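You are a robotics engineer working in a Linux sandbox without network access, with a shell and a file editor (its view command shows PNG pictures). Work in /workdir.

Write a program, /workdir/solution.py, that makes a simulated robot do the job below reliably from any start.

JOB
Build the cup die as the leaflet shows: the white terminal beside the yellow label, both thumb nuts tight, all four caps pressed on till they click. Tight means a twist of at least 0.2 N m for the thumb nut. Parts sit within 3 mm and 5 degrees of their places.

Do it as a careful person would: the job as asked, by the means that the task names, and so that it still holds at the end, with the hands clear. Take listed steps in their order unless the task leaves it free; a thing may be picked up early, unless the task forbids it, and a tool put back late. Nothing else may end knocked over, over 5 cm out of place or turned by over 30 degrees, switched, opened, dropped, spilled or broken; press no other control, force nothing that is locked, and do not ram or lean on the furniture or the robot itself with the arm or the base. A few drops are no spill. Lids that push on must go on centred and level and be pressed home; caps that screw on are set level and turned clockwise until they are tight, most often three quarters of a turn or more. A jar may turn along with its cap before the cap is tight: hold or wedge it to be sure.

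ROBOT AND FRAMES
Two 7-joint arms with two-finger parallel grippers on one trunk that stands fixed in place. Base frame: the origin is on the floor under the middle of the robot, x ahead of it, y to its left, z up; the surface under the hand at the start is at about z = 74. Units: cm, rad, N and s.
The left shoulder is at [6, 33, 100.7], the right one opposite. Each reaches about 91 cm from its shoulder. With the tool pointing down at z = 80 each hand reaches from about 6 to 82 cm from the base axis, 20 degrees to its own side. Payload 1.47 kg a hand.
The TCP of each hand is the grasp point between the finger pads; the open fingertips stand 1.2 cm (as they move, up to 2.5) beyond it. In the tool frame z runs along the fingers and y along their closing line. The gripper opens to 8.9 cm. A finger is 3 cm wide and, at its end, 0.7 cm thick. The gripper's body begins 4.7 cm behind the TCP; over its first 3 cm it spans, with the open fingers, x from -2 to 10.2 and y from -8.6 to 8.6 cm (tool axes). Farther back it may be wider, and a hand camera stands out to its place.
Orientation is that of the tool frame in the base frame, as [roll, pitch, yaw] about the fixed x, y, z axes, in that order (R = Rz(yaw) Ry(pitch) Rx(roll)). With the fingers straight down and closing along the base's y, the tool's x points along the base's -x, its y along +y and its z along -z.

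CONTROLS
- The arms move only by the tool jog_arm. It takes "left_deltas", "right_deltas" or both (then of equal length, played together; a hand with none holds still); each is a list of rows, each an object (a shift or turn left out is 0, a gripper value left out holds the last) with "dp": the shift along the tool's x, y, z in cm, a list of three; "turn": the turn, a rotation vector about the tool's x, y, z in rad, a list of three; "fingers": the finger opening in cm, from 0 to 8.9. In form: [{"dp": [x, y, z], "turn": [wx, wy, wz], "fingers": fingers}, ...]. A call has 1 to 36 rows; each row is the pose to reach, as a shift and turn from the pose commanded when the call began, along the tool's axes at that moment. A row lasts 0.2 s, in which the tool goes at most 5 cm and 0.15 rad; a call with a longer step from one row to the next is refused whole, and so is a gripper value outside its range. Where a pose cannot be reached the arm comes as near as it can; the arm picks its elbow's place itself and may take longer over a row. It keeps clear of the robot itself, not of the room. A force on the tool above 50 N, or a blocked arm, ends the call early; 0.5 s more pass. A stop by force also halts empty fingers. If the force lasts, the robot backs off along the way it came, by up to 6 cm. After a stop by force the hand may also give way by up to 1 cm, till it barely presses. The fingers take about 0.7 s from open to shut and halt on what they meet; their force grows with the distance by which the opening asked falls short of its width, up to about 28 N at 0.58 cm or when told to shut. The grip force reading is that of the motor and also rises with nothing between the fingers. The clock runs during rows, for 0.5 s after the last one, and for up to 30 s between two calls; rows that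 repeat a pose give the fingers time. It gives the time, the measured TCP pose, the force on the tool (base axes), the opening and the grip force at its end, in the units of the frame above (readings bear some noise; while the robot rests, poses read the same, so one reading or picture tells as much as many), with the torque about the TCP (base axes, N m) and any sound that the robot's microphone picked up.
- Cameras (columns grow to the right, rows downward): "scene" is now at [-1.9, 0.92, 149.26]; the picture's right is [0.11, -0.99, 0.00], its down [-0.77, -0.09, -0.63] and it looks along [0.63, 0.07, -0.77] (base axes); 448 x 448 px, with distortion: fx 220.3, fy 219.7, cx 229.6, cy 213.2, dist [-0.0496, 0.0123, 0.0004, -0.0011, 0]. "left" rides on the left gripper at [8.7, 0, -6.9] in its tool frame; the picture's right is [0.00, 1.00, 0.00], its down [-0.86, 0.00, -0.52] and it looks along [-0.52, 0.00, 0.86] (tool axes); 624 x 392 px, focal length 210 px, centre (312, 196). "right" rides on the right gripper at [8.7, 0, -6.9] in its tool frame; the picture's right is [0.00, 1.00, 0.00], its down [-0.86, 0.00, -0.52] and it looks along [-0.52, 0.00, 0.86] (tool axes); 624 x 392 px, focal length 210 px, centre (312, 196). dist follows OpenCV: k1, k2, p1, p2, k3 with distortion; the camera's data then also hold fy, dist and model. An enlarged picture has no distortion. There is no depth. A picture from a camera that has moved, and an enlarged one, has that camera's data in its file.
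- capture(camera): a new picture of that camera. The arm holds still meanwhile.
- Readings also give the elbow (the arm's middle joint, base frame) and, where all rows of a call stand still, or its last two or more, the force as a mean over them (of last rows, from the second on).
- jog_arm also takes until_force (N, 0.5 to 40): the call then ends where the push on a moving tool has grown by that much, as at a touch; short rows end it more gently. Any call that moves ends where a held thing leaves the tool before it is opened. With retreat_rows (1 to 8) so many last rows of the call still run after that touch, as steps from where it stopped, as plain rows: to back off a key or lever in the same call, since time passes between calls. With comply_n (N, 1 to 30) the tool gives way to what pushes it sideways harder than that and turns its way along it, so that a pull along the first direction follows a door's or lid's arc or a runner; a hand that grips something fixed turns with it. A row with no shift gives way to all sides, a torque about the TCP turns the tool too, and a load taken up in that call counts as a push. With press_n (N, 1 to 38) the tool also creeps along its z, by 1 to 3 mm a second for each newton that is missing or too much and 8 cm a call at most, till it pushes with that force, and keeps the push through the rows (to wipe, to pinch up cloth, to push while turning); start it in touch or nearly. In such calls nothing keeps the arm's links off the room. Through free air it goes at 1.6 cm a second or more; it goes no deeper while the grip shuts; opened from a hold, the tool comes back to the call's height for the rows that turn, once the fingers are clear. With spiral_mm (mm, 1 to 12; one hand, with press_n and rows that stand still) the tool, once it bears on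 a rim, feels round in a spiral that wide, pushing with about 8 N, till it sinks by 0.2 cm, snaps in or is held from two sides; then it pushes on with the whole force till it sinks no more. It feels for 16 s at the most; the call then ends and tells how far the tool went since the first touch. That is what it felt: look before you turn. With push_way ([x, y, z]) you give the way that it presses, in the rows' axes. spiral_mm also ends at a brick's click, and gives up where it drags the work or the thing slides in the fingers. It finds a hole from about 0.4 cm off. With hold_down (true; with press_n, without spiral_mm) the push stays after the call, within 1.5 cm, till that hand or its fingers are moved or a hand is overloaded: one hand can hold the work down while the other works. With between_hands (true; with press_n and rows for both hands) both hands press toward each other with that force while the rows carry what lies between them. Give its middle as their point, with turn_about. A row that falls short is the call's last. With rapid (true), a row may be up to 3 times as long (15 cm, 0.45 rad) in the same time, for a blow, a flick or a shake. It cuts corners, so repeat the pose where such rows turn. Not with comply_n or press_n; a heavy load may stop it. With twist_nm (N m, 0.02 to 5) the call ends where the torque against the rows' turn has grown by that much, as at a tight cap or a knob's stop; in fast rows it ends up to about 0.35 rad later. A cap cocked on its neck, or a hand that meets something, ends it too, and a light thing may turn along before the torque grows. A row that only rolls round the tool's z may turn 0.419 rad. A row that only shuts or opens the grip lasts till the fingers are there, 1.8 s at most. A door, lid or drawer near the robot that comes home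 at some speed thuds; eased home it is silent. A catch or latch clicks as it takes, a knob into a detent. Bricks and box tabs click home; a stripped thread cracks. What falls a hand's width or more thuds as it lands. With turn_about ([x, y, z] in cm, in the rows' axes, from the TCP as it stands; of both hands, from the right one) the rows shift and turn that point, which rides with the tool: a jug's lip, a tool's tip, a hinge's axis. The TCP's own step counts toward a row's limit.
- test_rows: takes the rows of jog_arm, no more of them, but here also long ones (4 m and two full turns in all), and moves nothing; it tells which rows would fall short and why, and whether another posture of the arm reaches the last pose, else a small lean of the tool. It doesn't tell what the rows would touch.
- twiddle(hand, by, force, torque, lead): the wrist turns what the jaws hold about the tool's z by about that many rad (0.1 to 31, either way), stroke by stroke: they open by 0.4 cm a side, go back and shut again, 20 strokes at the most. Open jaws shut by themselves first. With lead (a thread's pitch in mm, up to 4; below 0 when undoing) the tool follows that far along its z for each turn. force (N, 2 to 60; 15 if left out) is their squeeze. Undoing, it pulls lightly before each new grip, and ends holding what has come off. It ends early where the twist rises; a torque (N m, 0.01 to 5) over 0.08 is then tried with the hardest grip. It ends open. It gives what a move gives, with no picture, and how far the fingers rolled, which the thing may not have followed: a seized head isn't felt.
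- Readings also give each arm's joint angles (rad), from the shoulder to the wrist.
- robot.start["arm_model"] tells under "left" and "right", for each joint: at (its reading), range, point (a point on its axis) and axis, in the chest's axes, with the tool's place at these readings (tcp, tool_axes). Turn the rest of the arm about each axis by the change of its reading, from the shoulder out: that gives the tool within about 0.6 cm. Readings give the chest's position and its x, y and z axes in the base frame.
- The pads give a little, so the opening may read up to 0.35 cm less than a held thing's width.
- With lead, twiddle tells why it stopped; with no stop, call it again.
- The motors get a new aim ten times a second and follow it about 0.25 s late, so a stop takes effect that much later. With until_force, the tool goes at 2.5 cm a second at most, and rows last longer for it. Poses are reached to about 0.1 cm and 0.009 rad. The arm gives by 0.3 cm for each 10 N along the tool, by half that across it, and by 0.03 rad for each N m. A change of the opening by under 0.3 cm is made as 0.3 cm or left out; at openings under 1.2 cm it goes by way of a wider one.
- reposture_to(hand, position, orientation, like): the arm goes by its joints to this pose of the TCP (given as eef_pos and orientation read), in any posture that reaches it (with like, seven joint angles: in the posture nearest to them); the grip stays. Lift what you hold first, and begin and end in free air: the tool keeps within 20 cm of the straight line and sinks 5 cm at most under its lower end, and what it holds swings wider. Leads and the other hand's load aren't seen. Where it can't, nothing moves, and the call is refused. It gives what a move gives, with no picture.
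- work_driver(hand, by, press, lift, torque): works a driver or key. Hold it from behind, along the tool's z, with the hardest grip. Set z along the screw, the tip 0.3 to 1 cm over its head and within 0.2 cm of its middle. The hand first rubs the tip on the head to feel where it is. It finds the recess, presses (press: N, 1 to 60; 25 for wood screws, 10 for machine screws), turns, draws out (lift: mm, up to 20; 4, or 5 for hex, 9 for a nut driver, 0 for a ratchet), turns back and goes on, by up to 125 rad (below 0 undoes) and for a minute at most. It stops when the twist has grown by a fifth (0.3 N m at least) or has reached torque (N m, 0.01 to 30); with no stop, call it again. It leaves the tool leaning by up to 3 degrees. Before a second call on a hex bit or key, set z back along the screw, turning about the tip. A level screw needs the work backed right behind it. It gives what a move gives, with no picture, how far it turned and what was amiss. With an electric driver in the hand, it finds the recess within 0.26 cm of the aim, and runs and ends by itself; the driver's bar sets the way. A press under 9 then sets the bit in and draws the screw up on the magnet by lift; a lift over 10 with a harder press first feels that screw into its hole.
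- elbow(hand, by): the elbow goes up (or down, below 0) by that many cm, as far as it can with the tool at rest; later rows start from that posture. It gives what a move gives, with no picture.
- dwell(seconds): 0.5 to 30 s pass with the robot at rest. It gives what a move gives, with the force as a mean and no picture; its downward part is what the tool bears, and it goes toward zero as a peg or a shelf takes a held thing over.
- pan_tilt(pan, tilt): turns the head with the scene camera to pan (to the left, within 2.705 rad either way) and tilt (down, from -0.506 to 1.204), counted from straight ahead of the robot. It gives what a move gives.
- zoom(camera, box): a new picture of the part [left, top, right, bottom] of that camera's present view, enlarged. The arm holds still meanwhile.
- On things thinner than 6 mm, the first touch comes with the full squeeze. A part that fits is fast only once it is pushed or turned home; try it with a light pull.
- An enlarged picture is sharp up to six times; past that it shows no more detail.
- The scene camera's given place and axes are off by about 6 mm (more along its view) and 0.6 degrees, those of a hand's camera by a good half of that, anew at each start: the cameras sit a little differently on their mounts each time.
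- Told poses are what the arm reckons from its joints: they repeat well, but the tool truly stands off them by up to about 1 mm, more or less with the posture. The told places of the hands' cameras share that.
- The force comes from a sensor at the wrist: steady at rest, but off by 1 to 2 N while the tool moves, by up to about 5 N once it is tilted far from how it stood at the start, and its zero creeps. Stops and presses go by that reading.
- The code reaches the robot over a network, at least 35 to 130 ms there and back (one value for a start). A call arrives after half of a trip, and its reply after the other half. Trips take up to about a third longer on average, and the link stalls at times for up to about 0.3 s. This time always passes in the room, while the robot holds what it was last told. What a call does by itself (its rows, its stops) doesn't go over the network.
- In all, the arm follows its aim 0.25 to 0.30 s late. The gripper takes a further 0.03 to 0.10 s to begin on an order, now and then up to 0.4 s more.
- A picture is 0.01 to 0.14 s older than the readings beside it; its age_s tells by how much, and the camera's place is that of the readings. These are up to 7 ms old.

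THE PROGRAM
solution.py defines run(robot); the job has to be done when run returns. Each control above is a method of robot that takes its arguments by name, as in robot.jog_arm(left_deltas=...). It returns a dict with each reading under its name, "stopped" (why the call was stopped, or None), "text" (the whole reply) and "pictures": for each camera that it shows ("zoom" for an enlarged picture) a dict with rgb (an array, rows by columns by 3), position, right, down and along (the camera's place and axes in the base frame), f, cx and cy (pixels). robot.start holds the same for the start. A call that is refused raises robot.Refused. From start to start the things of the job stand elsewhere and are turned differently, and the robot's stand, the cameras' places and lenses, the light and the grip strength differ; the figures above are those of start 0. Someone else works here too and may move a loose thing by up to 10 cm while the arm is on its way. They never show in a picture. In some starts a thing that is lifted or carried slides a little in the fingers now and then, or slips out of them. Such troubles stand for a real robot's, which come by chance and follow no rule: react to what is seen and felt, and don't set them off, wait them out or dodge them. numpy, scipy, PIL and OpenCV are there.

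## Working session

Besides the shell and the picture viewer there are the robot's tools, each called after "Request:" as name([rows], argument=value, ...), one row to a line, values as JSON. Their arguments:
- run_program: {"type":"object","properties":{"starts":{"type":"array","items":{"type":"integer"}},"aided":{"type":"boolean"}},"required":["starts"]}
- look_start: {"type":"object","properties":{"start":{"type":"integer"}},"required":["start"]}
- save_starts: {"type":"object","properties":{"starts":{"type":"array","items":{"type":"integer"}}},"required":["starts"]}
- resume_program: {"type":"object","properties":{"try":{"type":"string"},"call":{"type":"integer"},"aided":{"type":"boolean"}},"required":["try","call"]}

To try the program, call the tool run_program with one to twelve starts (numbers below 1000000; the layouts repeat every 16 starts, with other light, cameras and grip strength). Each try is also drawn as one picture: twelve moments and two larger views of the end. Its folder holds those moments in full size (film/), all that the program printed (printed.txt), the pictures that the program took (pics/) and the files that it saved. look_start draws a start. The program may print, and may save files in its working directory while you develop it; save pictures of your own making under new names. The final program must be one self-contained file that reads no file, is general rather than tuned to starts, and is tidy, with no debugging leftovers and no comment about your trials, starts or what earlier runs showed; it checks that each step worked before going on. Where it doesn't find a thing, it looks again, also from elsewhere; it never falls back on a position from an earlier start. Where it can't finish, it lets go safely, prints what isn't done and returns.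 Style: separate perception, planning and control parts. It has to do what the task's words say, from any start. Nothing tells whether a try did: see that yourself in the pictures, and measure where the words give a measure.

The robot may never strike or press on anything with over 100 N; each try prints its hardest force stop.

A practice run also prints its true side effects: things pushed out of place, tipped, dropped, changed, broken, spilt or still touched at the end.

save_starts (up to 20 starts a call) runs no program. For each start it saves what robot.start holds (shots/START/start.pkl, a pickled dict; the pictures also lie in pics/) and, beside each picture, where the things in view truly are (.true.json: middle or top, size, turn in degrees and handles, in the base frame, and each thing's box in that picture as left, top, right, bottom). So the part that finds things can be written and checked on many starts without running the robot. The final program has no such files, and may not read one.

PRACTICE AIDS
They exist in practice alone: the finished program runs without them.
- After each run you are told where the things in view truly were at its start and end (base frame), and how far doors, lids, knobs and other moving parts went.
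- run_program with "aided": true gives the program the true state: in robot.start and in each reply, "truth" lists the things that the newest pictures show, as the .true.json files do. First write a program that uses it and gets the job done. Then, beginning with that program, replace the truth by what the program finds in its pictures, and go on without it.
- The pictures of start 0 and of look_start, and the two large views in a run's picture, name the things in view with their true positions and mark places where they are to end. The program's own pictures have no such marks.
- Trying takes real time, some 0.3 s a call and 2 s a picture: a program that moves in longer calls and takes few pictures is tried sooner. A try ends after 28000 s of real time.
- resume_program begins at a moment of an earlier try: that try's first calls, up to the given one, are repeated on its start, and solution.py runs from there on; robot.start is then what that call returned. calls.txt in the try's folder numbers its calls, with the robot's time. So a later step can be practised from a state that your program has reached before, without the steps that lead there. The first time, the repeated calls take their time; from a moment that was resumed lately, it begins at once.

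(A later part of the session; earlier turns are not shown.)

```bash
cd /workdir && ls -la . src runs shots/0 shots/0/pics && cat src/a_geom.py src/b_shape.py
```

```text
.:
total 84
drwxr-xr-x  8 agent agent 4096 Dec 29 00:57 .
drwxr-xr-x 22 root  root  4096 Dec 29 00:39 ..
-rw-r--r--  1 agent agent  278 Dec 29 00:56 Kleft.pkl
-rw-r--r--  1 agent agent 3453 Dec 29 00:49 dev0.py
-rw-r--r--  1 agent agent 4656 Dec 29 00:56 dims.py
-rw-r--r--  1 agent agent 1589 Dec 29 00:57 dims2.py
-rw-r--r--  1 agent agent 2731 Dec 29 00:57 dims3.py
-rw-r--r--  1 agent agent 1178 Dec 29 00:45 kin0.py
-rw-r--r--  1 agent agent 3186 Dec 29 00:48 kin1.py
-rw-r--r--  1 agent agent  779 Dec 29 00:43 lay.py
-rw-r--r--  1 agent agent  621 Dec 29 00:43 mont.py
-rw-r--r--  1 agent agent 1038 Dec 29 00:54 ortho.py
drwxr-xr-x  2 agent agent 4096 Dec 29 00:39 pics
drwxr-xr-x  7 agent agent 4096 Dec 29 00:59 runs
drwxr-xr-x 18 agent agent 4096 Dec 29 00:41 shots
-rw-r--r--  1 agent agent 1685 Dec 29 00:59 solution.py
drwxr-xr-x  2 agent agent 4096 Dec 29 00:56 src
drwxr-xr-x  3 agent agent 4096 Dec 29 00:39 start0
drwxr-xr-x  2 agent agent 4096 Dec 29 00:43 v

runs:
total 28
drwxr-xr-x 7 agent agent 4096 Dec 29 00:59 .
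drwxr-xr-x 8 agent agent 4096 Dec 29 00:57 ..
drwxr-xr-x 3 agent agent 4096 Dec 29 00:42 002_start1
drwxr-xr-x 4 agent agent 4096 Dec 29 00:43 003_start0
drwxr-xr-x 4 agent agent 4096 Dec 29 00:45 004_start0
drwxr-xr-x 4 agent agent 4096 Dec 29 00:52 005_start0
drwxr-xr-x 4 agent agent 4096 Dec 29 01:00 006_start5

shots/0:
total 2040
drwxr-xr-x  3 agent agent    4096 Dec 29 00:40 .
drwxr-xr-x 18 agent agent    4096 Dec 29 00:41 ..
drwxr-xr-x  2 agent agent    4096 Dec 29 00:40 pics
-rw-r--r--  1 agent agent 2074581 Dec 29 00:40 start.pkl

shots/0/pics:
total 984
drwxr-xr-x 2 agent agent   4096 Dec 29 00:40 .
drwxr-xr-x 3 agent agent   4096 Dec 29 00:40 ..
-rw-r--r-- 1 agent agent    190 Jan  1  1970 000_left.json
-rw-r--r-- 1 agent agent 364029 Jan  1  1970 000_left.png
-rw-r--r-- 1 agent agent   2600 Jan  1  1970 000_left.true.json
-rw-r--r-- 1 agent agent    195 Jan  1  1970 000_right.json
-rw-r--r-- 1 agent agent 313740 Jan  1  1970 000_right.png
-rw-r--r-- 1 agent agent   2629 Jan  1  1970 000_right.true.json
-rw-r--r-- 1 agent agent    269 Jan  1  1970 000_scene.json
-rw-r--r-- 1 agent agent 291787 Jan  1  1970 000_scene.png
-rw-r--r-- 1 agent agent   2601 Jan  1  1970 000_scene.true.json

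src:
total 20
drwxr-xr-x 2 agent agent 4096 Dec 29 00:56 .
drwxr-xr-x 8 agent agent 4096 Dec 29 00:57 ..
-rw-r--r-- 1 agent agent 2323 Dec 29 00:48 a_geom.py
-rw-r--r-- 1 agent agent 5991 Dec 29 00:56 b_shape.py
import cv2
import numpy as np
from scipy.spatial.transform import Rotation

# ======================================================================================
# Geometry. A pose is a 4 x 4 matrix; lengths are in cm and angles in rad.
# ======================================================================================

X, Y, Z = np.eye(3)
DEG = np.pi / 180


def pose(position=(0, 0, 0), turn=(0, 0, 0)):
    """Pose(s) from position(s) and rotation vector(s)."""
    position, turn = np.broadcast_arrays(np.asarray(position, float), np.asarray(turn, float))
    out = np.zeros(position.shape[:-1] + (4, 4))
    matrices = Rotation.from_rotvec(turn.reshape(-1, 3).copy()).as_matrix()
    out[..., :3, :3] = matrices.reshape(position.shape + (3,))
    out[..., :3, 3] = position
    out[..., 3, 3] = 1
    return out


def spin(axis, angle):
    return pose(turn=np.multiply.outer(angle, axis))


def inverse(frame):
    return np.linalg.inv(frame)


def apply(frame, points):
    """Points (M x 3) of one or many frames, in the frames' parent."""
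    return rotate(frame, points) + frame[..., None, :3, 3]


def rotate(frame, vectors):
    return np.asarray(vectors) @ np.swapaxes(frame[..., :3, :3], -1, -2)


def origin(frame):
    return frame[..., :3, 3]


def shifted(frame, offset):
    return pose(offset) @ frame


def turn_of(frame):
    matrices = frame[..., :3, :3]
    return Rotation.from_matrix(matrices.reshape(-1, 3, 3)).as_rotvec().reshape(matrices.shape[:-1])


def yaw_of(frame):
    return np.arctan2(frame[..., 1, 0], frame[..., 0, 0])


def lean_of(frame):
    """Angle between a frame's z and the vertical."""
    return np.arccos(np.clip(frame[..., 2, 2], -1, 1))


def norm(vectors):
    return np.linalg.norm(vectors, axis=-1)


def unit(vectors):
    return vectors / np.maximum(norm(vectors), 1e-9)[..., None]


def wrap(angle):
    return (angle + np.pi) % (2 * np.pi) - np.pi


def grid(*axes):
    return np.stack(np.meshgrid(*axes, indexing="ij"), -1).reshape(-1, len(axes))


def tool_pose(position, heading, tilt=0.0):
    """A hand pointing down, its camera looking toward `heading`; tilt > 0 raises the camera."""
    return pose(position) @ spin(Z, heading) @ spin(Y, np.pi + np.asarray(tilt))


def heading_of(tool):
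    return np.arctan2(-tool[..., 0, 1], tool[..., 1, 1])


class Shape:
    """A rigid thing: edges that show in pictures, and solids that hide edges or stand in the way."""

    def __init__(self, pitch=0.2):
        self.pitch = pitch
        self.points = np.zeros((0, 3))
        self.tangents = np.zeros((0, 3))
        self.depths = np.zeros(0)       # how far an edge lies down a bore
        self.boxes = []                 # (low corner, high corner)
        self.drums = []                 # (x, y, low z, its radius, high z, its radius)

    def _add(self, points, tangents, depth=0.0):
        self.points = np.r_[self.points, points]
        self.tangents = np.r_[self.tangents, np.broadcast_to(tangents, points.shape)]
        self.depths = np.r_[self.depths, np.full(len(points), depth)]
        return self

    def _shares(self, length, least):
        count = max(least, int(length / self.pitch))
        return (np.arange(count) + 0.5) / count

    def line(self, start, end):
        way = np.subtract(end, start)
        return self._add(start + np.outer(self._shares(norm(way), 2), way), unit(way))

    def circle(self, radius, z, x=0.0, depth=0.0):
        angles = 2 * np.pi * self._shares(2 * np.pi * radius, 16)
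        cos, sin, zero = np.cos(angles), np.sin(angles), 0 * angles
        return self._add(np.c_[x + radius * cos, radius * sin, z + zero], np.c_[-sin, cos, zero], depth)

    def rectangle(self, low, high, z):
        corners = [(low[0], low[1], z), (high[0], low[1], z), (high[0], high[1], z), (low[0], high[1], z)]
        for i in range(4):
            self.line(corners[i - 1], corners[i])
        return self

    def box(self, one, other):
        low, high = np.minimum(one, other), np.maximum(one, other)
        self.boxes.append((low, high))
        for x, y in grid((low[0], high[0]), (low[1], high[1])):
            self.line((x, y, low[2]), (x, y, high[2]))
        return self.rectangle(low, high, low[2]).rectangle(low, high, high[2])

    def lathe(self, *profile, x=0.0):
        """A turned body from (radius, z) pairs, listed from the bottom up."""
        for radius, z in profile:
            self.circle(radius, z, x)
        for (r0, z0), (r1, z1) in zip(profile, profile[1:]):
            if z1 > z0:
                self.drums.append((x, 0.0, z0, r0, z1, r1))
        return self

    @property
    def centre(self):
        return (self.points.min(0) + self.points.max(0)) / 2

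    @property
    def radius(self):
        return norm(self.points - self.centre).max()

    def outline(self, eyes, stride=1):
        """Edge points, their tangents and whether they show, for N eye places in the shape's frame."""
        count = len(eyes)
        points = [np.broadcast_to(self.points[::stride], (count,) + self.points[::stride].shape)]
        tangents = [np.broadcast_to(self.tangents[::stride], points[0].shape)]
        valid = [np.ones(points[0].shape[:2], bool)]
        for x, y, z0, r0, z1, r1 in self.drums:
            shares = (self._shares((z1 - z0) / stride, 1) if z1 - z0 > 0.3 else np.zeros(0))[None, :, None]
            offset = eyes[:, :2] - (x, y)
            cosine = (r0 + (r1 - r0) * (eyes[:, 2] - z0) / (z1 - z0)) / np.maximum(norm(offset), 1e-6)
            for side in (-1, 1):
                angle = np.arctan2(offset[:, 1], offset[:, 0]) + side * np.arccos(np.clip(cosine, -1, 1))
                outward = np.c_[np.cos(angle), np.sin(angle), 0 * angle][:, None]
                way = (r1 - r0) * outward + (z1 - z0) * Z
                points.append((x, y, z0) + r0 * outward + shares * way)
                tangents.append(np.broadcast_to(unit(way), points[-1].shape))
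                valid.append(np.broadcast_to(np.abs(cosine[:, None]) < 1, points[-1].shape[:2]))
        points, tangents, valid = (np.concatenate(item, 1) for item in (points, tangents, valid))
        mouths = points.copy()
        mouths[:, :len(self.depths[::stride]), 2] += self.depths[::stride]
        return points, tangents, valid & ~self.hides(mouths, eyes[:, None])

    def hides(self, points, eye, skin=0.008):
        """Whether a solid lies between each point and the eye."""
        ray = eye - points
        ray = np.where(np.abs(ray) < 1e-6, 1e-6, ray)
        hidden = np.zeros(points.shape[:-1], bool)
        for low, high in self.boxes:
            near, far = (low + skin - points) / ray, (high - skin - points) / ray
            enter, leave = np.minimum(near, far).max(-1), np.maximum(near, far).min(-1)
            hidden |= np.maximum(enter, 0) < np.minimum(leave, 1)
        for x, y, z0, r0, z1, r1 in self.drums:
            near, far = (z0 + skin - points[..., 2]) / ray[..., 2], (z1 - skin - points[..., 2]) / ray[..., 2]
            enter, leave = np.maximum(np.minimum(near, far), 0), np.minimum(np.maximum(near, far), 1)
            slope = (r1 - r0) / (z1 - z0)
            dx, dy = points[..., 0] - x, points[..., 1] - y
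            radius, growth = r0 - skin + slope * (points[..., 2] - z0), slope * ray[..., 2]
            a = ray[..., 0] ** 2 + ray[..., 1] ** 2 - growth ** 2
            b = dx * ray[..., 0] + dy * ray[..., 1] - radius * growth
            c = dx ** 2 + dy ** 2 - radius ** 2
            closest = np.clip(-b / np.maximum(a, 1e-6), enter, leave)
            inside = [(a * t + 2 * b) * t + c < 0 for t in (enter, leave, closest)]
            hidden |= (enter < leave) & (inside[0] | inside[1] | inside[2])
        return hidden

    def distance(self, points):
        """Distance from each point to the nearest solid; below 0 inside one."""
        gaps = [np.abs(points - (low + high) / 2) - (high - low) / 2 for low, high in self.boxes]
        for x, y, z0, r0, z1, r1 in self.drums:
            radius = np.interp(points[..., 2], (z0, z1), (r0, r1))
            gaps.append(np.stack([norm(points[..., :2] - (x, y)) - radius,
                                  np.abs(points[..., 2] - (z0 + z1) / 2) - (z1 - z0) / 2], -1))
        return np.min([norm(np.maximum(gap, 0)) + np.minimum(gap.max(-1), 0) for gap in gaps], 0)
```

```bash
cd /workdir && cat kin1.py dev0.py mont.py lay.py
```

```text
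exec(open('/workdir/src/a_geom.py').read())
class Kinematics:
    def __init__(self, model, chest):
        self.rest = np.array(model["at"])
        self.limits = np.array(model["range"])
        self.points = apply(chest, model["point"])
        self.axes = unit(rotate(chest, model["axis"]))
        self.tool = chest @ pose(model["tcp"], Rotation.from_matrix(np.transpose(model["tool_axes"])).as_rotvec())
        self.shoulder = self.points[0]
        self.hand = self.axes[0][2]
    def forward(self, joints):
        frame = np.broadcast_to(np.eye(4), joints.shape[:-1] + (4, 4))
        points, axes = [], []
        for i in range(7):
            points.append(apply(frame, self.points[i:i + 1])[..., 0, :])
            axes.append(rotate(frame, self.axes[i:i + 1])[..., 0, :])
            frame = frame @ pose(self.points[i]) @ spin(self.axes[i], joints[..., i] - self.rest[i]) @ pose(-self.points[i])
        return frame @ self.tool, np.stack(points, -2), np.stack(axes, -2)
    def solve(self, tools):
        tools = tools.reshape(-1, 4, 4)
        wrist = origin(tools) - 22 * tools[:, :3, 2] - self.shoulder
        azimuth = np.arctan2(wrist[:, 1], wrist[:, 0])
        joints = np.tile([0, 0.3, 0, 1.7, 0, 1.1, 0.0], (len(tools), 1))
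        joints[:, 0] = self.hand * azimuth
        joints[:, 6] = self.hand * wrap(azimuth + np.pi - heading_of(tools))
        free = [0, 1, 3, 4, 5, 6]
        for _ in range(25):
            now, points, axes = self.forward(joints)
            error = np.c_[(origin(tools) - origin(now)) / 30, turn_of(tools @ inverse(now))]
            J = np.concatenate([np.cross(axes, origin(now)[:, None] - points) / 30, axes], -1)[:, free]
            step = np.linalg.solve(J @ np.swapaxes(J, 1, 2) + 1e-3 * np.eye(6), J @ error[..., None])[..., 0]
            joints[:, free] += step / np.maximum(1, np.abs(step).max(1) / 0.4)[:, None]
            joints[:, 3] = np.maximum(joints[:, 3], 0.55)
        return wrap(joints), norm(error) < 2e-3, points
def chest_of(s):
    c=np.eye(4); c[:3,:3]=np.transpose(s['chest axes']); c[:3,3]=s['chest position']; return c
if __name__=="__main__":
    import pickle,time
    np.set_printoptions(precision=2,suppress=True,linewidth=150)
    s=pickle.load(open('shots/0/start.pkl','rb'))
    for h,sg in (('left',1),('right',-1)):
        k=Kinematics(s['arm_model'][h],chest_of(s))
        for p,psi,t in (([55,8*sg,80],0,0),([55,8*sg,80],90,0),([55,8*sg,80],-90,0),([76,33*sg,78],180,0),([78,33*sg,78],180,0),([83,33*sg,78],180,20),([83,33*sg,78],20,-20),([35,10*sg,78],20,70),([40,0,78],90,70)):
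            t0=time.time(); q,ok,P=k.solve(tool_pose(p,psi*DEG,t*DEG)); print(h,p,psi,t,q[0],ok,P[0,4],round(time.time()-t0,3))
    import json,glob
    for st in range(6):
        s=pickle.load(open(f'shots/{st}/start.pkl','rb'))
        for h in ('left','right'):
            T=pose(s[h+'_eef_pos'],Rotation.from_euler('xyz',s[h+'_orientation']).as_rotvec()); c=s['pictures'][h]
            C=np.eye(4); C[:3,:3]=np.c_[c['right'],c['down'],c['along']]; C[:3,3]=c['position']
            M=inverse(T)@C; print(st,h,np.round(M[:3,3],3).tolist(),np.round(M[:3,2],4).tolist(),np.round(M[:3,0],4).tolist())
import pickle, json, sys, time
exec(open('/workdir/kin1.py').read().split('if __name__')[0])
np.set_printoptions(precision=3,suppress=True,linewidth=170)
class Rec:
    """records every call and reply"""
    def __init__(s,robot): s._r=robot; s.start=robot.start; s.Refused=robot.Refused; s.log=[('start',{},robot.start)]
    def __getattr__(s,n):
        f=getattr(s._r,n)
        def g(**k):
            r=f(**k); s.log.append((n,k,r)); return r
        return g
    def save(s): pickle.dump(s.log,open('log.pkl','wb'))
def told(r,h): return pose(r[h+'_eef_pos'],Rotation.from_euler('xyz',r[h+'_orientation']).as_rotvec())
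def campose(c):
    C=np.eye(4); C[:3,:3]=Rotation.from_matrix(np.c_[c['right'],c['down'],c['along']]).as_matrix(); C[:3,3]=c['position']; return C
MOUNT=np.eye(4); MOUNT[:3,:3]=Rotation.from_matrix(np.c_[[0,1,0],[-.856,0,-.517],[-.517,0,.856]]).as_matrix(); MOUNT[:3,3]=[8.7,0,-6.9]
class B:
    def __init__(s,robot):
        s.r=Rec(robot); s.last=robot.start
        s.k={h:Kinematics(robot.start['arm_model'][h],chest_of(robot.start)) for h in('left','right')}
    def T(s,h): return told(s.last,h)
    def move(s,h,T,f=None,speed=4,short=False,**k):
        T0=s.T(h); q,ok,_=s.k[h].solve(T); q0=np.array(s.last[h+'_joint angles'])
        dpsi=wrap(heading_of(T)-heading_of(T0))
        if not short:
            want=-s.k[h].hand*(q[0,6]-q0[6]); dpsi+=2*np.pi*np.round((want-dpsi)/2/np.pi)
        swing=turn_of(inverse(T0)@spin(Z,-dpsi)@T); d=origin(T)-origin(T0)
        n=int(max(norm(d)/speed,(abs(dpsi)+norm(swing))/0.14))+1
        P=[]
        for t in np.arange(1,n+1)/n:
            F=spin(Z,t*dpsi)@T0@pose(turn=t*swing); F[:3,3]=origin(T0)+t*d; P.append(F)
        ref=T0
        for i in range(0,n,20):
            rows=[{"dp":origin(inverse(ref)@F).tolist(),"turn":turn_of(inverse(ref)@F).tolist()} for F in P[i:i+20]]
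            if f is not None:
                rows+= [dict(rows[-1]) for _ in range(4)]
                for r in rows: r['fingers']=f
            s.last=s.r.jog_arm(**{h+'_deltas':rows},**k); ref=P[min(i+19,n-1)]
            if s.last['stopped']: break
        T1=s.T(h)
        print('move',h,origin(T),'err',origin(T1)-origin(T),turn_of(T1@inverse(T)),s.last['stopped'],s.last[h+'_joint angles'],q[0,6].round(2),ok,s.last['time'],s.last[h+'_force'])
        return s.last
    def home(s,h,T):
        q,ok,_=s.k[h].solve(T)
        s.last=s.r.reposture_to(hand=h,position=origin(T).tolist(),orientation=Rotation.from_matrix(T[:3,:3]).as_euler('xyz').tolist(),like=q[0].tolist())
        T1=s.T(h); print('repost',h,origin(T1)-origin(T),turn_of(T1@inverse(T)),q[0],s.last[h+'_joint angles'],s.last['time'])
    def zoom(s,h,P,half):
        c=apply(inverse(s.T(h)@MOUNT),[P])[0]; u=312+210*c[0]/c[2]; v=196+210*c[1]/c[2]
        w=min(312,max(52,210*half/c[2])); hh=w*392/624; u=np.clip(u,w,624-w); v=np.clip(v,hh,392-hh)
        r=s.r.zoom(camera=h,box=[float(u-w),float(v-hh),float(u+w),float(v+hh)]); z=r['pictures']['zoom']
        z['tool']=s.T(h); z['hand']=h; z['width']=s.last[h+'_gripper_width']; z['at']=np.array(P)
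        M=inverse(s.T(h))@campose(z); print('   zoom',len(s.r.log)-1,round(z['f']),origin(M),turn_of(inverse(MOUNT)@M))
        return z
    def look(s,h,P,dist,psi,tilt=0,half=None,**k):
        T=tool_pose([0,0,0],psi*DEG,tilt*DEG); C=T@MOUNT
        T[:3,3]=np.array(P)-dist*C[:3,2]-origin(C)
        s.move(h,T,**k)
        if half: return s.zoom(h,P,half)
import sys, cv2, numpy as np
def mont(files,out,cols=2,scale=1.0):
    ims=[cv2.imread(f) if isinstance(f,str) else f for f in files]
    ims=[cv2.resize(i,None,fx=scale,fy=scale,interpolation=cv2.INTER_CUBIC if scale>1 else cv2.INTER_AREA) for i in ims]
    h=max(i.shape[0] for i in ims); w=max(i.shape[1] for i in ims)
    rows=(len(ims)+cols-1)//cols
    M=np.zeros((rows*h,cols*w,3),np.uint8)
    for k,i in enumerate(ims):
        M[k//cols*h:k//cols*h+i.shape[0],k%cols*w:k%cols*w+i.shape[1]]=i
    cv2.imwrite(out,M)
if __name__=="__main__":
    mont(sys.argv[4:],sys.argv[1],int(sys.argv[2]),float(sys.argv[3]))
import json,glob,pickle
for s in range(16):
    T={}
    for c in ('scene','left','right'):
        d=json.load(open(f'shots/{s}/pics/000_{c}.true.json'))
        for t in d['things']:
            T[(t['name'],tuple(t['centre']))]=t
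    st=pickle.load(open(f'shots/{s}/start.pkl','rb'))
    print('== start',s,len(T),st['left_eef_pos'],st['right_eef_pos'],st['head pan, tilt'],st['pictures']['scene']['position'],st['pictures']['scene']['f'],st['pictures']['left']['f'],st['pictures']['right']['f'], st['chest position'])
    for k in sorted(T):
        t=T[k]; print('   %-17s'%t['name'],t['centre'],'yaw',t['yaw'],'tilt',t['tilt'],t['foot_top_z'], t['size'] if s==0 else '', {a:b for a,b in t.items() if a not in('name','centre','yaw','tilt','foot_top_z','size','box')} or '')
```

```bash
cd /workdir && cat dims.py dims2.py dims3.py ortho.py solution.py; cat shots/0/pics/000_scene.true.json | head -c 1500
```

```text
exec(open('/workdir/ortho.py').read()); exec(open('/workdir/src/b_shape.py').read())
from mont import mont
class V:
    def __init__(s,z,src='cam'):
        s.z=z; s.im=cv2.GaussianBlur(z['rgb'].astype('f'),(0,0),0.8); s.f=z['f']; s.c=np.array([z['cx'],z['cy']])-.5
        s.C=campose(z) if src=='cam' else z['tool']@MOUNT; s.hand=z['hand']
        g=Shape(9); w=z['width']/2; tip=-3+np.sqrt(30.25-(w-.9)**2)
        for sg in(-1,1): g.box((-1.9,sg*(w-.3),-7),(1.9,sg*(w+1.9),tip+.4)); g.box((-1.9,sg*w,-8),(1.9,sg*9,tip-3.6))
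        g.box((-3,-6,-12),(3.3,6,-4.3)); s.g=g
    def px(s,c): return s.f*c[...,:2]/c[...,2:]+s.c
    def match(s,uv,n,w):
        k=np.arange(-int(w)-2,int(w)+3); t=np.c_[-n[:,1],n[:,0]]; prof=0
        for o in(-1.5,0,1.5):
            m=(uv[:,None]+k[None,:,None]*n[:,None]+o*t[:,None]).astype('f'); prof=prof+cv2.remap(s.im,m,None,cv2.INTER_LINEAR,borderMode=cv2.BORDER_REPLICATE)/3
        g=norm(prof[:,2:]-prof[:,:-2]); a,b,c=g[:,:-2],g[:,1:-1],g[:,2:]; kk=k[2:-2]
        sc=np.where((b>=a)&(b>c)&(b>6),np.minimum(b,30)*np.exp(-.5*(kk/(.6*w))**2),0); j=sc.argmax(1); i=np.arange(len(j))
        return kk[j]+.5*(a[i,j]-c[i,j])/np.minimum(a[i,j]-2*b[i,j]+c[i,j],-1e-6), sc[i,j]>0
def draw(v,shape,T,C):
    P,Tn,ok=shape.outline(origin(inverse(T)@C)[None]); uv=v.px(apply(inverse(C)@T,P[0][ok[0]]))
    im=cv2.resize(v.z['rgb'][...,::-1],None,fx=1.5,fy=1.5,interpolation=cv2.INTER_CUBIC)
    for u in uv: cv2.circle(im,tuple(int(x) for x in ((u+.5)*1.5-.5)*16),12,(255,0,255),-1,cv2.LINE_AA,4)
    return im
def bundle(fn,d0,T,views,K,psig,ksig=1e-6,dsig=.1,vsig=1e-6,wins=(.4,.3,.2,.12,.08,.05,.04,.03,.03)):
    names=list(d0); nd=len(names); nv=len(views)
    sig=np.r_[psig,np.ones(6)*ksig,[dsig]*nd,np.tile(np.array([1,1,1,.02,.02,.02])*vsig,nv)]; x=np.zeros(len(sig))
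    def cam(x,j): o=x[12+nd+6*j:][:6]; return views[j].C@K@pose(x[6:9],x[9:12])@pose(o[:3],o[3:])
    def sh(x):
        s0=fn(**d0); cnt=[]; f=s0._shares
        return fn(**{n:d0[n]+x[12+i] for i,n in enumerate(names)})
    for w in wins:
        Tx=lambda x:T@pose(x[:3],x[3:6]); H=np.diag(1/sig**2); gr=-x/sig**2; S=sh(x); rms=[]
        Sd=[sh(x+1e-5*np.eye(len(x))[12+i]) for i in range(nd)]
        for j,v in enumerate(views):
            C=cam(x,j); M=inverse(C)@Tx(x); eye=origin(inverse(M))[None]; P,Tn,ok=S.outline(eye); P,Tn,ok=P[0],Tn[0],ok[0]
            c=apply(M,P); uv=v.px(c); ok&=(uv>6).all(1)&(uv<(617,385)).all(1)&(c[:,2]>1)&~v.g.hides(apply(MOUNT,c),origin(MOUNT))
            if ok.sum()<5: continue
            t=unit(v.px(apply(M,P+.01*Tn))-uv)[ok]; n=np.c_[-t[:,1],t[:,0]]; wp=max(1.6,w*v.f/np.median(c[ok,2]))
            r,f=v.match(uv[ok],n,wp); J=np.zeros((ok.sum(),len(x)))
            for i in list(range(12))+list(range(12+nd+6*j,18+nd+6*j)):
                y=x.copy(); y[i]+=1e-5; J[:,i]=((v.px(apply(inverse(cam(y,j))@Tx(y),P[ok]))-uv[ok])*n).sum(1)/1e-5
            for i in range(nd):
                Pd=Sd[i].outline(eye)[0][0]
                if len(Pd)==len(P): J[:,12+i]=((v.px(apply(M,Pd[ok]))-uv[ok])*n).sum(1)/1e-5
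            W=f/(1+(r/(.35*wp))**2)**2/(wp/2)**2; H+=J.T@(W[:,None]*J); gr+=J.T@(W*r); rms.append((np.median(np.abs(r[f])),f.mean()))
        x+=np.linalg.solve(H,gr)
    print('pose',origin(Tx(x)),np.degrees(turn_of(Tx(x))),'K',x[6:12]); print({n:round(float(d0[n]+x[12+i]),3) for i,n in enumerate(names)}); print('med',np.array(rms).T.round(2))
    if vsig>1e-3: print(x[12+nd:].reshape(-1,6)[:,:3].T.round(2))
    return Tx(x),K@pose(x[6:9],x[9:12]),sh(x),[cam(x,j) for j in range(nv)]
L=pickle.load(open('runs/005_start0/log.pkl','rb'))
Zs=[(i,l[2]['pictures']['zoom']) for i,l in enumerate(L) if l[0]=='zoom']
def near(P,r=.1,src='cam'): return [V(z,src) for i,z in Zs if norm(z['at']-P)<r]
def die(L,Wd,t,sx,sr,sh,sc,st,bx,br,bh,bi,bc,l0,l1,m0,m1):
    s=Shape(.2501).box((-L,-Wd,-t),(L,Wd,0)).rectangle((l0,m0),(l1,m1),0)
    for g in(-1,1):
        s.lathe((sr,0),(sr,st),(sr,sh-sc),(sr-sc,sh),x=g*sx).lathe((br,0),(br,bh),x=g*bx).circle(bi,bh-bc,g*bx,bc).circle(bi+bc,bh,g*bx)
    return s
if __name__=='__main__':
  for src in('cam','tool'):
    vs=near([55,8,78],11,src); vs=[v for v in vs if v.hand=='left' and abs(v.z['at'][0]-55)<.1]
    d=dict(L=15,Wd=4.5,t=1.4,sx=7.9,sr=.4,sh=5.5,sc=.1,st=4,bx=12.5,br=1.6,bh=3,bi=.85,bc=.15,l0=-8.7,l1=.3,m0=-4.35,m1=-3)
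    T0=pose([53.5,8,76.6],[0,0,-np.pi/2])
    T,K,S,Cs=bundle(die,d,T0,vs,np.eye(4),[1,1,1,.02,.02,.02],np.array([.5,.5,.5,.01,.01,.01]),.2,wins=(.6,.5,.4,.3,.2,.15,.12,.08,.08,.05,.04,.03,.03))
    if src=='cam': pickle.dump(K,open('Kleft.pkl','wb')); mont([draw(vs[j],S,T,Cs[j]) for j in(0,1,7,9)],'v/a.png',2)
from dims import *
K=pickle.load(open('Kleft.pkl','rb'))
ims=[]
def go(name,fn,d,P,T0,K,r=.1,show=(0,),wins=(.5,.4,.3,.2,.12,.08,.05,.04,.03,.03),vs=None,**k):
    print('==',name); vs=vs or near(P,r)
    T,K2,S,Cs=bundle(fn,d,T0,vs,K,k.pop('psig',[1,1,1,.1,.1,.1]),wins=wins,**k)
    for j in show: ims.append(draw(vs[j],S,T,Cs[j]))
    return T,K2
def plate(L,Wd,t): return Shape(.2501).box((-L,-Wd,0),(L,Wd,t))
def ins(sx,sr,Wd): return plate(9.4,Wd,.8).circle(sr,.8,sx).circle(sr,.8,-sx)
def heater(sx,sr,px,pr,Wd,a,b,c,e): return plate(9.4,Wd,1.2).circle(sr,1.2,sx).circle(sr,1.2,-sx).circle(pr,1.2,px).circle(pr,1.2,-px).box((a,-3.8,c),(b,-2.6,e))
def cav(sx,sr,px,pr,Wd,fz,fr,hr):
    s=plate(9.4,Wd,2.2)
    for g in(-1,1): s.circle(sr,2.2,g*sx).circle(pr,2.2,g*px).circle(fr,fz,g*px,2).circle(hr,fz,g*px,2)
    return s
go('ins',ins,dict(sx=7.95,sr=.46,Wd=2.6),[40,31.1,75],pose([40,31.1,74.75],[0,0,-17*DEG])@spin(Y,-4*DEG),K,vsig=.02)
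go('heater',heater,dict(sx=7.95,sr=.46,px=2.9,pr=.95,Wd=2.6,a=4.2,b=6.6,c=.1,e=1.1),[59.4,36,76],pose([58.8+1.2,36,75.2],[0,0,-90*DEG]),K,show=(3,),vsig=.02)
go('cav',cav,dict(sx=7.95,sr=.46,px=2.9,pr=2.1,Wd=2.6,fz=.8,fr=1.3,hr=.95),[68.7,46,77],pose([68.7,46,75.2],[0,0,79*DEG]),K,show=(3,),vsig=.02)
def punch(r0,z1,z2,r,z3,c,sr,sc,tr): return Shape(.15).lathe((r0,0),(2,z1),(2,z2),(r,z2),(r,z3-c),(r-c,z3),(sr,z3),(sr,7.1-sc),(tr,7.1))
go('punch',punch,dict(r0=1.2,z1=1.3,z2=1.4,r=1.65,z3=4.6,c=.12,sr=.4,sc=.25,tr=.22),[64.8,22.4,78.7],pose([64.8,22.4,75.2]),K,show=(3,),psig=[1,1,1,1e-4,1e-4,1e-4],dsig=.2,vsig=.02)
mont(ims,'v/a.png',2)
from dims import *
KL=pickle.load(open('Kleft.pkl','rb')); ims=[]
def crop(im,v,P,C,h=150):
    u=((v.px(apply(inverse(C),[P]))[0]+.5)*1.5).astype(int); im=cv2.copyMakeBorder(im,300,300,300,300,0); return cv2.resize(im[u[1]+300-h:u[1]+300+h,u[0]+300-h:u[0]+300+h],(450,450),interpolation=cv2.INTER_CUBIC)
def go(name,fn,d,P,T0,K,r=.1,show=(0,),wins=(.5,.4,.3,.2,.12,.08,.05,.04,.03,.03),vs=None,h=110,**k):
    print('==',name); vs=vs or near(P,r)
    T,K2,S,Cs=bundle(fn,d,T0,vs,K,k.pop('psig',[1,1,1,1e-4,1e-4,1e-4]),wins=wins,**k)
    for j in show: ims.append(crop(draw(vs[j],S,T,Cs[j]),vs[j],apply(T,[S.centre])[0],Cs[j],h))
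    return T,K2
def pp(bx,br,px,pr,Wd):
    s=Shape(.25).box((-14.5,-Wd,0),(14.5,Wd,1.2))
    for g in(-1,1): s.circle(br,1.2,g*bx).circle(pr,1.2,g*px)
    return s
vs=[V(z) for i,z in Zs if i in(94,99,103)]
T,K=go('pp',pp,dict(bx=12.4,br=.88,px=2.9,pr=.5,Wd=2.1),None,pose([74.5,8,75.2],[0,0,-np.pi/2]),np.eye(4),vs=vs,psig=[.03,.03,.01,.001,.001,.002],ksig=np.array([.5,.5,.5,.01,.01,.01]),show=(),dsig=.03)
def two(name,fn,d,P,z,h=110):
    T,_=go(name,fn,d,P,pose([P[0],P[1],z]),K,dsig=1e-5,vsig=.1,show=(),wins=(.4,.3,.3,.2,.1))
    go(name,fn,d,P,T,K,dsig=.03,vsig=.05,show=(0,1),wins=(.15,.1,.1,.06,.05,.04,.03,.03),h=h)
two('nut',lambda r,c,hr,hc:Shape(.1).lathe((r,0),(r,1.6-c),(r-c,1.6)).circle(hr,1.6-hc,0,hc).circle(hr+hc,1.6),dict(r=1.33,c=.06,hr=.41,hc=.07),[49.5,-22.5,76],75.2)
two('plug',lambda r,c,cz,b:Shape(.1).lathe((r-b,0),(r,b),(r,2-cz),(r-c,2)),dict(r=.9,c=.15,cz=.15,b=.1),[49.5,-17,76],75.2)
two('ycap',lambda r,c,cz,h,g:Shape(.1).lathe((r,0),(r,g),(r,h-cz),(r-c,h)),dict(r=1.3,c=.2,cz=.2,h=1.7,g=1.15),[57.5,-22,76],75.2)
two('bcap',lambda r,c,cz,g:Shape(.1).lathe((r,0),(r,g),(r,1.7-cz),(r-c,1.7)),dict(r=.9,c=.2,cz=.2,g=1.05),[57.5,-16.5,76],75.2)
two('ring',lambda r,c,hr:Shape(.1).lathe((r,0),(r,1-c),(r-c,1)).circle(hr+c,1),dict(r=2.5,c=.06,hr=1.72),[65.5,-4.7,75.7],75.2,200)
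two('spring',lambda r,c,hr:Shape(.1).lathe((r,0),(r,4.6-c),(r-c,4.6)).circle(hr,4.6-c,0,c),dict(r=1.6,c=.06,hr=.88),[66,-13.5,77.5],75.2,220)
two('pillar',lambda r,c,cz,R,H,hr:Shape(.1).lathe((R,0),(R,H),(r,H),(r,11-cz),(r-c,11)).circle(hr,H),dict(r=.8,c=.3,cz=.3,R=1.7,H=3,hr=.95),[73.5,-14.5,80.7],75.2,260)
def punch(r0,z1,z2,r,z3,c,sr,sc,tr): return Shape(.1).lathe((r0,0),(2,z1),(r,z2),(r,z3-c),(r-c,z3),(sr,z3),(sr,7.1-sc),(tr,7.1))
go('punch',punch,dict(r0=1.3,z1=1.3,z2=1.45,r=1.65,z3=4.7,c=.15,sr=.4,sc=.3,tr=.2),[64.8,22.4,78.7],pose([64.82,22.46,75.25]),KL,show=(0,3),dsig=.05,vsig=.02,wins=(.1,.1,.06,.05,.04,.03),h=200)
mont(ims,'v/a.png',4)
z=L[103][2]['pictures']['zoom']; a=ortho(z,pose([53.5,8,75.2]),1,0,(-48,48),(-14,30),18,C=campose(z)@K,step=2); cv2.imwrite('v/b.png',a)
exec(open('/workdir/dev0.py').read())
def ortho(c,F,ax,ay,xr,yr,s=30,C=None,step=1):
    """image on the plane of frame F spanned by axes ax, ay (indices)"""
    C=campose(c) if C is None else C
    u=np.arange(xr[0],xr[1],1/s); v=np.arange(yr[0],yr[1],1/s); U,V=np.meshgrid(u,v)
    P=np.zeros(U.shape+(3,)); P[...,ax]=U; P[...,ay]=V
    q=apply(inverse(C)@F,P.reshape(-1,3)).reshape(P.shape)
    im=cv2.remap(np.ascontiguousarray(c['rgb'][...,::-1]),(c['f']*q[...,0]/q[...,2]+c['cx']-.5).astype('f'),(c['f']*q[...,1]/q[...,2]+c['cy']-.5).astype('f'),cv2.INTER_CUBIC)
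    im=(255*(im/255.)**.7).astype(np.uint8); o=im.copy()
    for g in np.arange(np.ceil(xr[0]/step)*step,xr[1],step):
        x=int(round((g-xr[0])*s)); cv2.line(o,(x,0),(x,9999),(0,255,255),1); cv2.putText(im,'%g'%g,(x+1,10),0,.33,(0,0,255))
    for g in np.arange(np.ceil(yr[0]/step)*step,yr[1],step):
        y=int(round((g-yr[0])*s)); cv2.line(o,(0,y),(9999,y),(0,255,255),1); cv2.putText(im,'%g'%g,(0,y-1),0,.33,(0,0,255))
    return cv2.addWeighted(im,.8,o,.2,0)
exec(open('/workdir/dev0.py').read())
def run(robot):
    b=B(robot)
    try: go(b,robot)
    finally: b.r.save()
def go(b,robot):
    b.home('right',tool_pose([28,-52,104],-90*DEG))
    T=tool_pose([38,10,85],45*DEG)
    b.home('left',T)
    def jog(rows,tag='',**k):
        b.last=b.r.jog_arm(left_deltas=rows,**k); M=inverse(T)@b.T('left'); print(tag,origin(M),turn_of(M),b.last['left_force'],b.last['stopped'],b.last['time'])
    for i in range(4): jog([{}],'zero')
    for i in range(3):
        b.last=b.r.dwell(seconds=1); M=inverse(T)@b.T('left'); print('dwell',origin(M),turn_of(M),b.last['left_force'])
    for i in range(3): jog([{}]*6,'zero6')
    for i in range(8): jog([{'dp':[.03,0,0]}],'x.03')
    for i in range(8): jog([{'dp':[0,0,2*(-1)**i]}],'z2')
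    for i in range(6): jog([{'dp':[0,0,(-1)**i*.4*min(k+1,5)]} for k in range(9)],'z2slow')
    for f in (8.9,7,5,2,0):
        b.move('left',tool_pose([38,10,77.5],45*DEG),f)
        jog([{'dp':[0,0,.2*(k+1)]} for k in range(20)],'touch %g'%f,until_force=3); print(b.last['left_eef_pos'],b.last['left_gripper_width'],b.last['left_finger_force'])
        jog([{}],'   after'); print(b.last['left_eef_pos'])
    print(b.last['text'])
    b.move('left',tool_pose([38,10,77.5],45*DEG),0)
    jog([{'dp':[0,0,1]}],'fast',until_force=5); jog([{}]*8,'press',press_n=20); print(b.last['text'][-400:])
    jog([{}],'   after')
    b.move('left',tool_pose([60,33,90],90*DEG),5)
    r=robot.test_rows(left_deltas=[{'dp':[0,-(10+.5*k),12]} for k in range(24)]); print(r['text']); print(r.keys())
    b.move('left',tool_pose([70,40,85],90*DEG),5)
    for x in (75,76,77,77.5,78,78.5): b.move('left',tool_pose([x,33,86],90*DEG))
{"time_s": 0.0, "things": [{"name": "insulating plate", "centre": [40.0, 31.1, 75.1], "size": [18.8, 5.2, 0.8], "yaw": -17.0, "tilt": 4, "foot_top_z": [74.0, 76.3], "box": [149, 224, 185, 268]}, {"name": "heater plate", "centre": [59.4, 36.0, 75.8], "size": [18.8, 6.4, 1.2], "yaw": -90.0, "tilt": 0, "foot_top_z": [75.2, 76.4], "box": [148, 199, 191, 213]}, {"name": "cavity block", "centre": [68.7, 46.0, 76.3], "size": [18.8, 5.2, 2.2], "yaw": 79.0, "tilt": 0, "foot_top_z": [75.2, 77.4], "box": [134, 181, 170, 199]}, {"name": "punch plate", "centre": [74.5, 8.0, 75.8], "size": [29.0, 4.2, 1.2], "yaw": -90.0, "tilt": 0, "foot_top_z": [75.2, 76.4], "box": [208, 182, 264, 194]}, {"name": "ejector plug", "centre": [43.1, -7.2, 75.0], "size": [1.8, 1.8, 2.0], "yaw": 165.0, "tilt": 0, "foot_top_z": [74.0, 76.0], "box": [262, 244, 267, 251]}, {"name": "cup punch", "centre": [64.8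, 22.4, 78.7], "size": [4.0, 4.0, 7.1], "yaw": 134.0, "tilt": 0, "foot_top_z": [75.2, 82.3], "box": [197, 193, 205, 203]}, {"name": "draw ring", "centre": [65.5, 3.5, 75.7], "size": [5.0, 5.0, 1.0], "yaw": -90.0, "tilt": 0, "foot_top_z": [75.2, 76.2], "box": [236, 198, 247, 207]}, {"name": "guide pillar", "centre": [73.5, -14.5, 80.7], "size": [1.6, 1.6, 11.0], "yaw": -90.0, "tilt": 0, "foot_top_z": [75.2, 86.2], "box": [279, 176, 286, 191]}, {"name": "rubber spring", "centre": [66.0, -13.5, 77.5], "size": [3.2, 3.2, 4.6], "yaw": -90.0, "tilt": 0, "foot_top_z": [75.2, 79.8], "box": [275, 195, 284, 208]}, {"na
```

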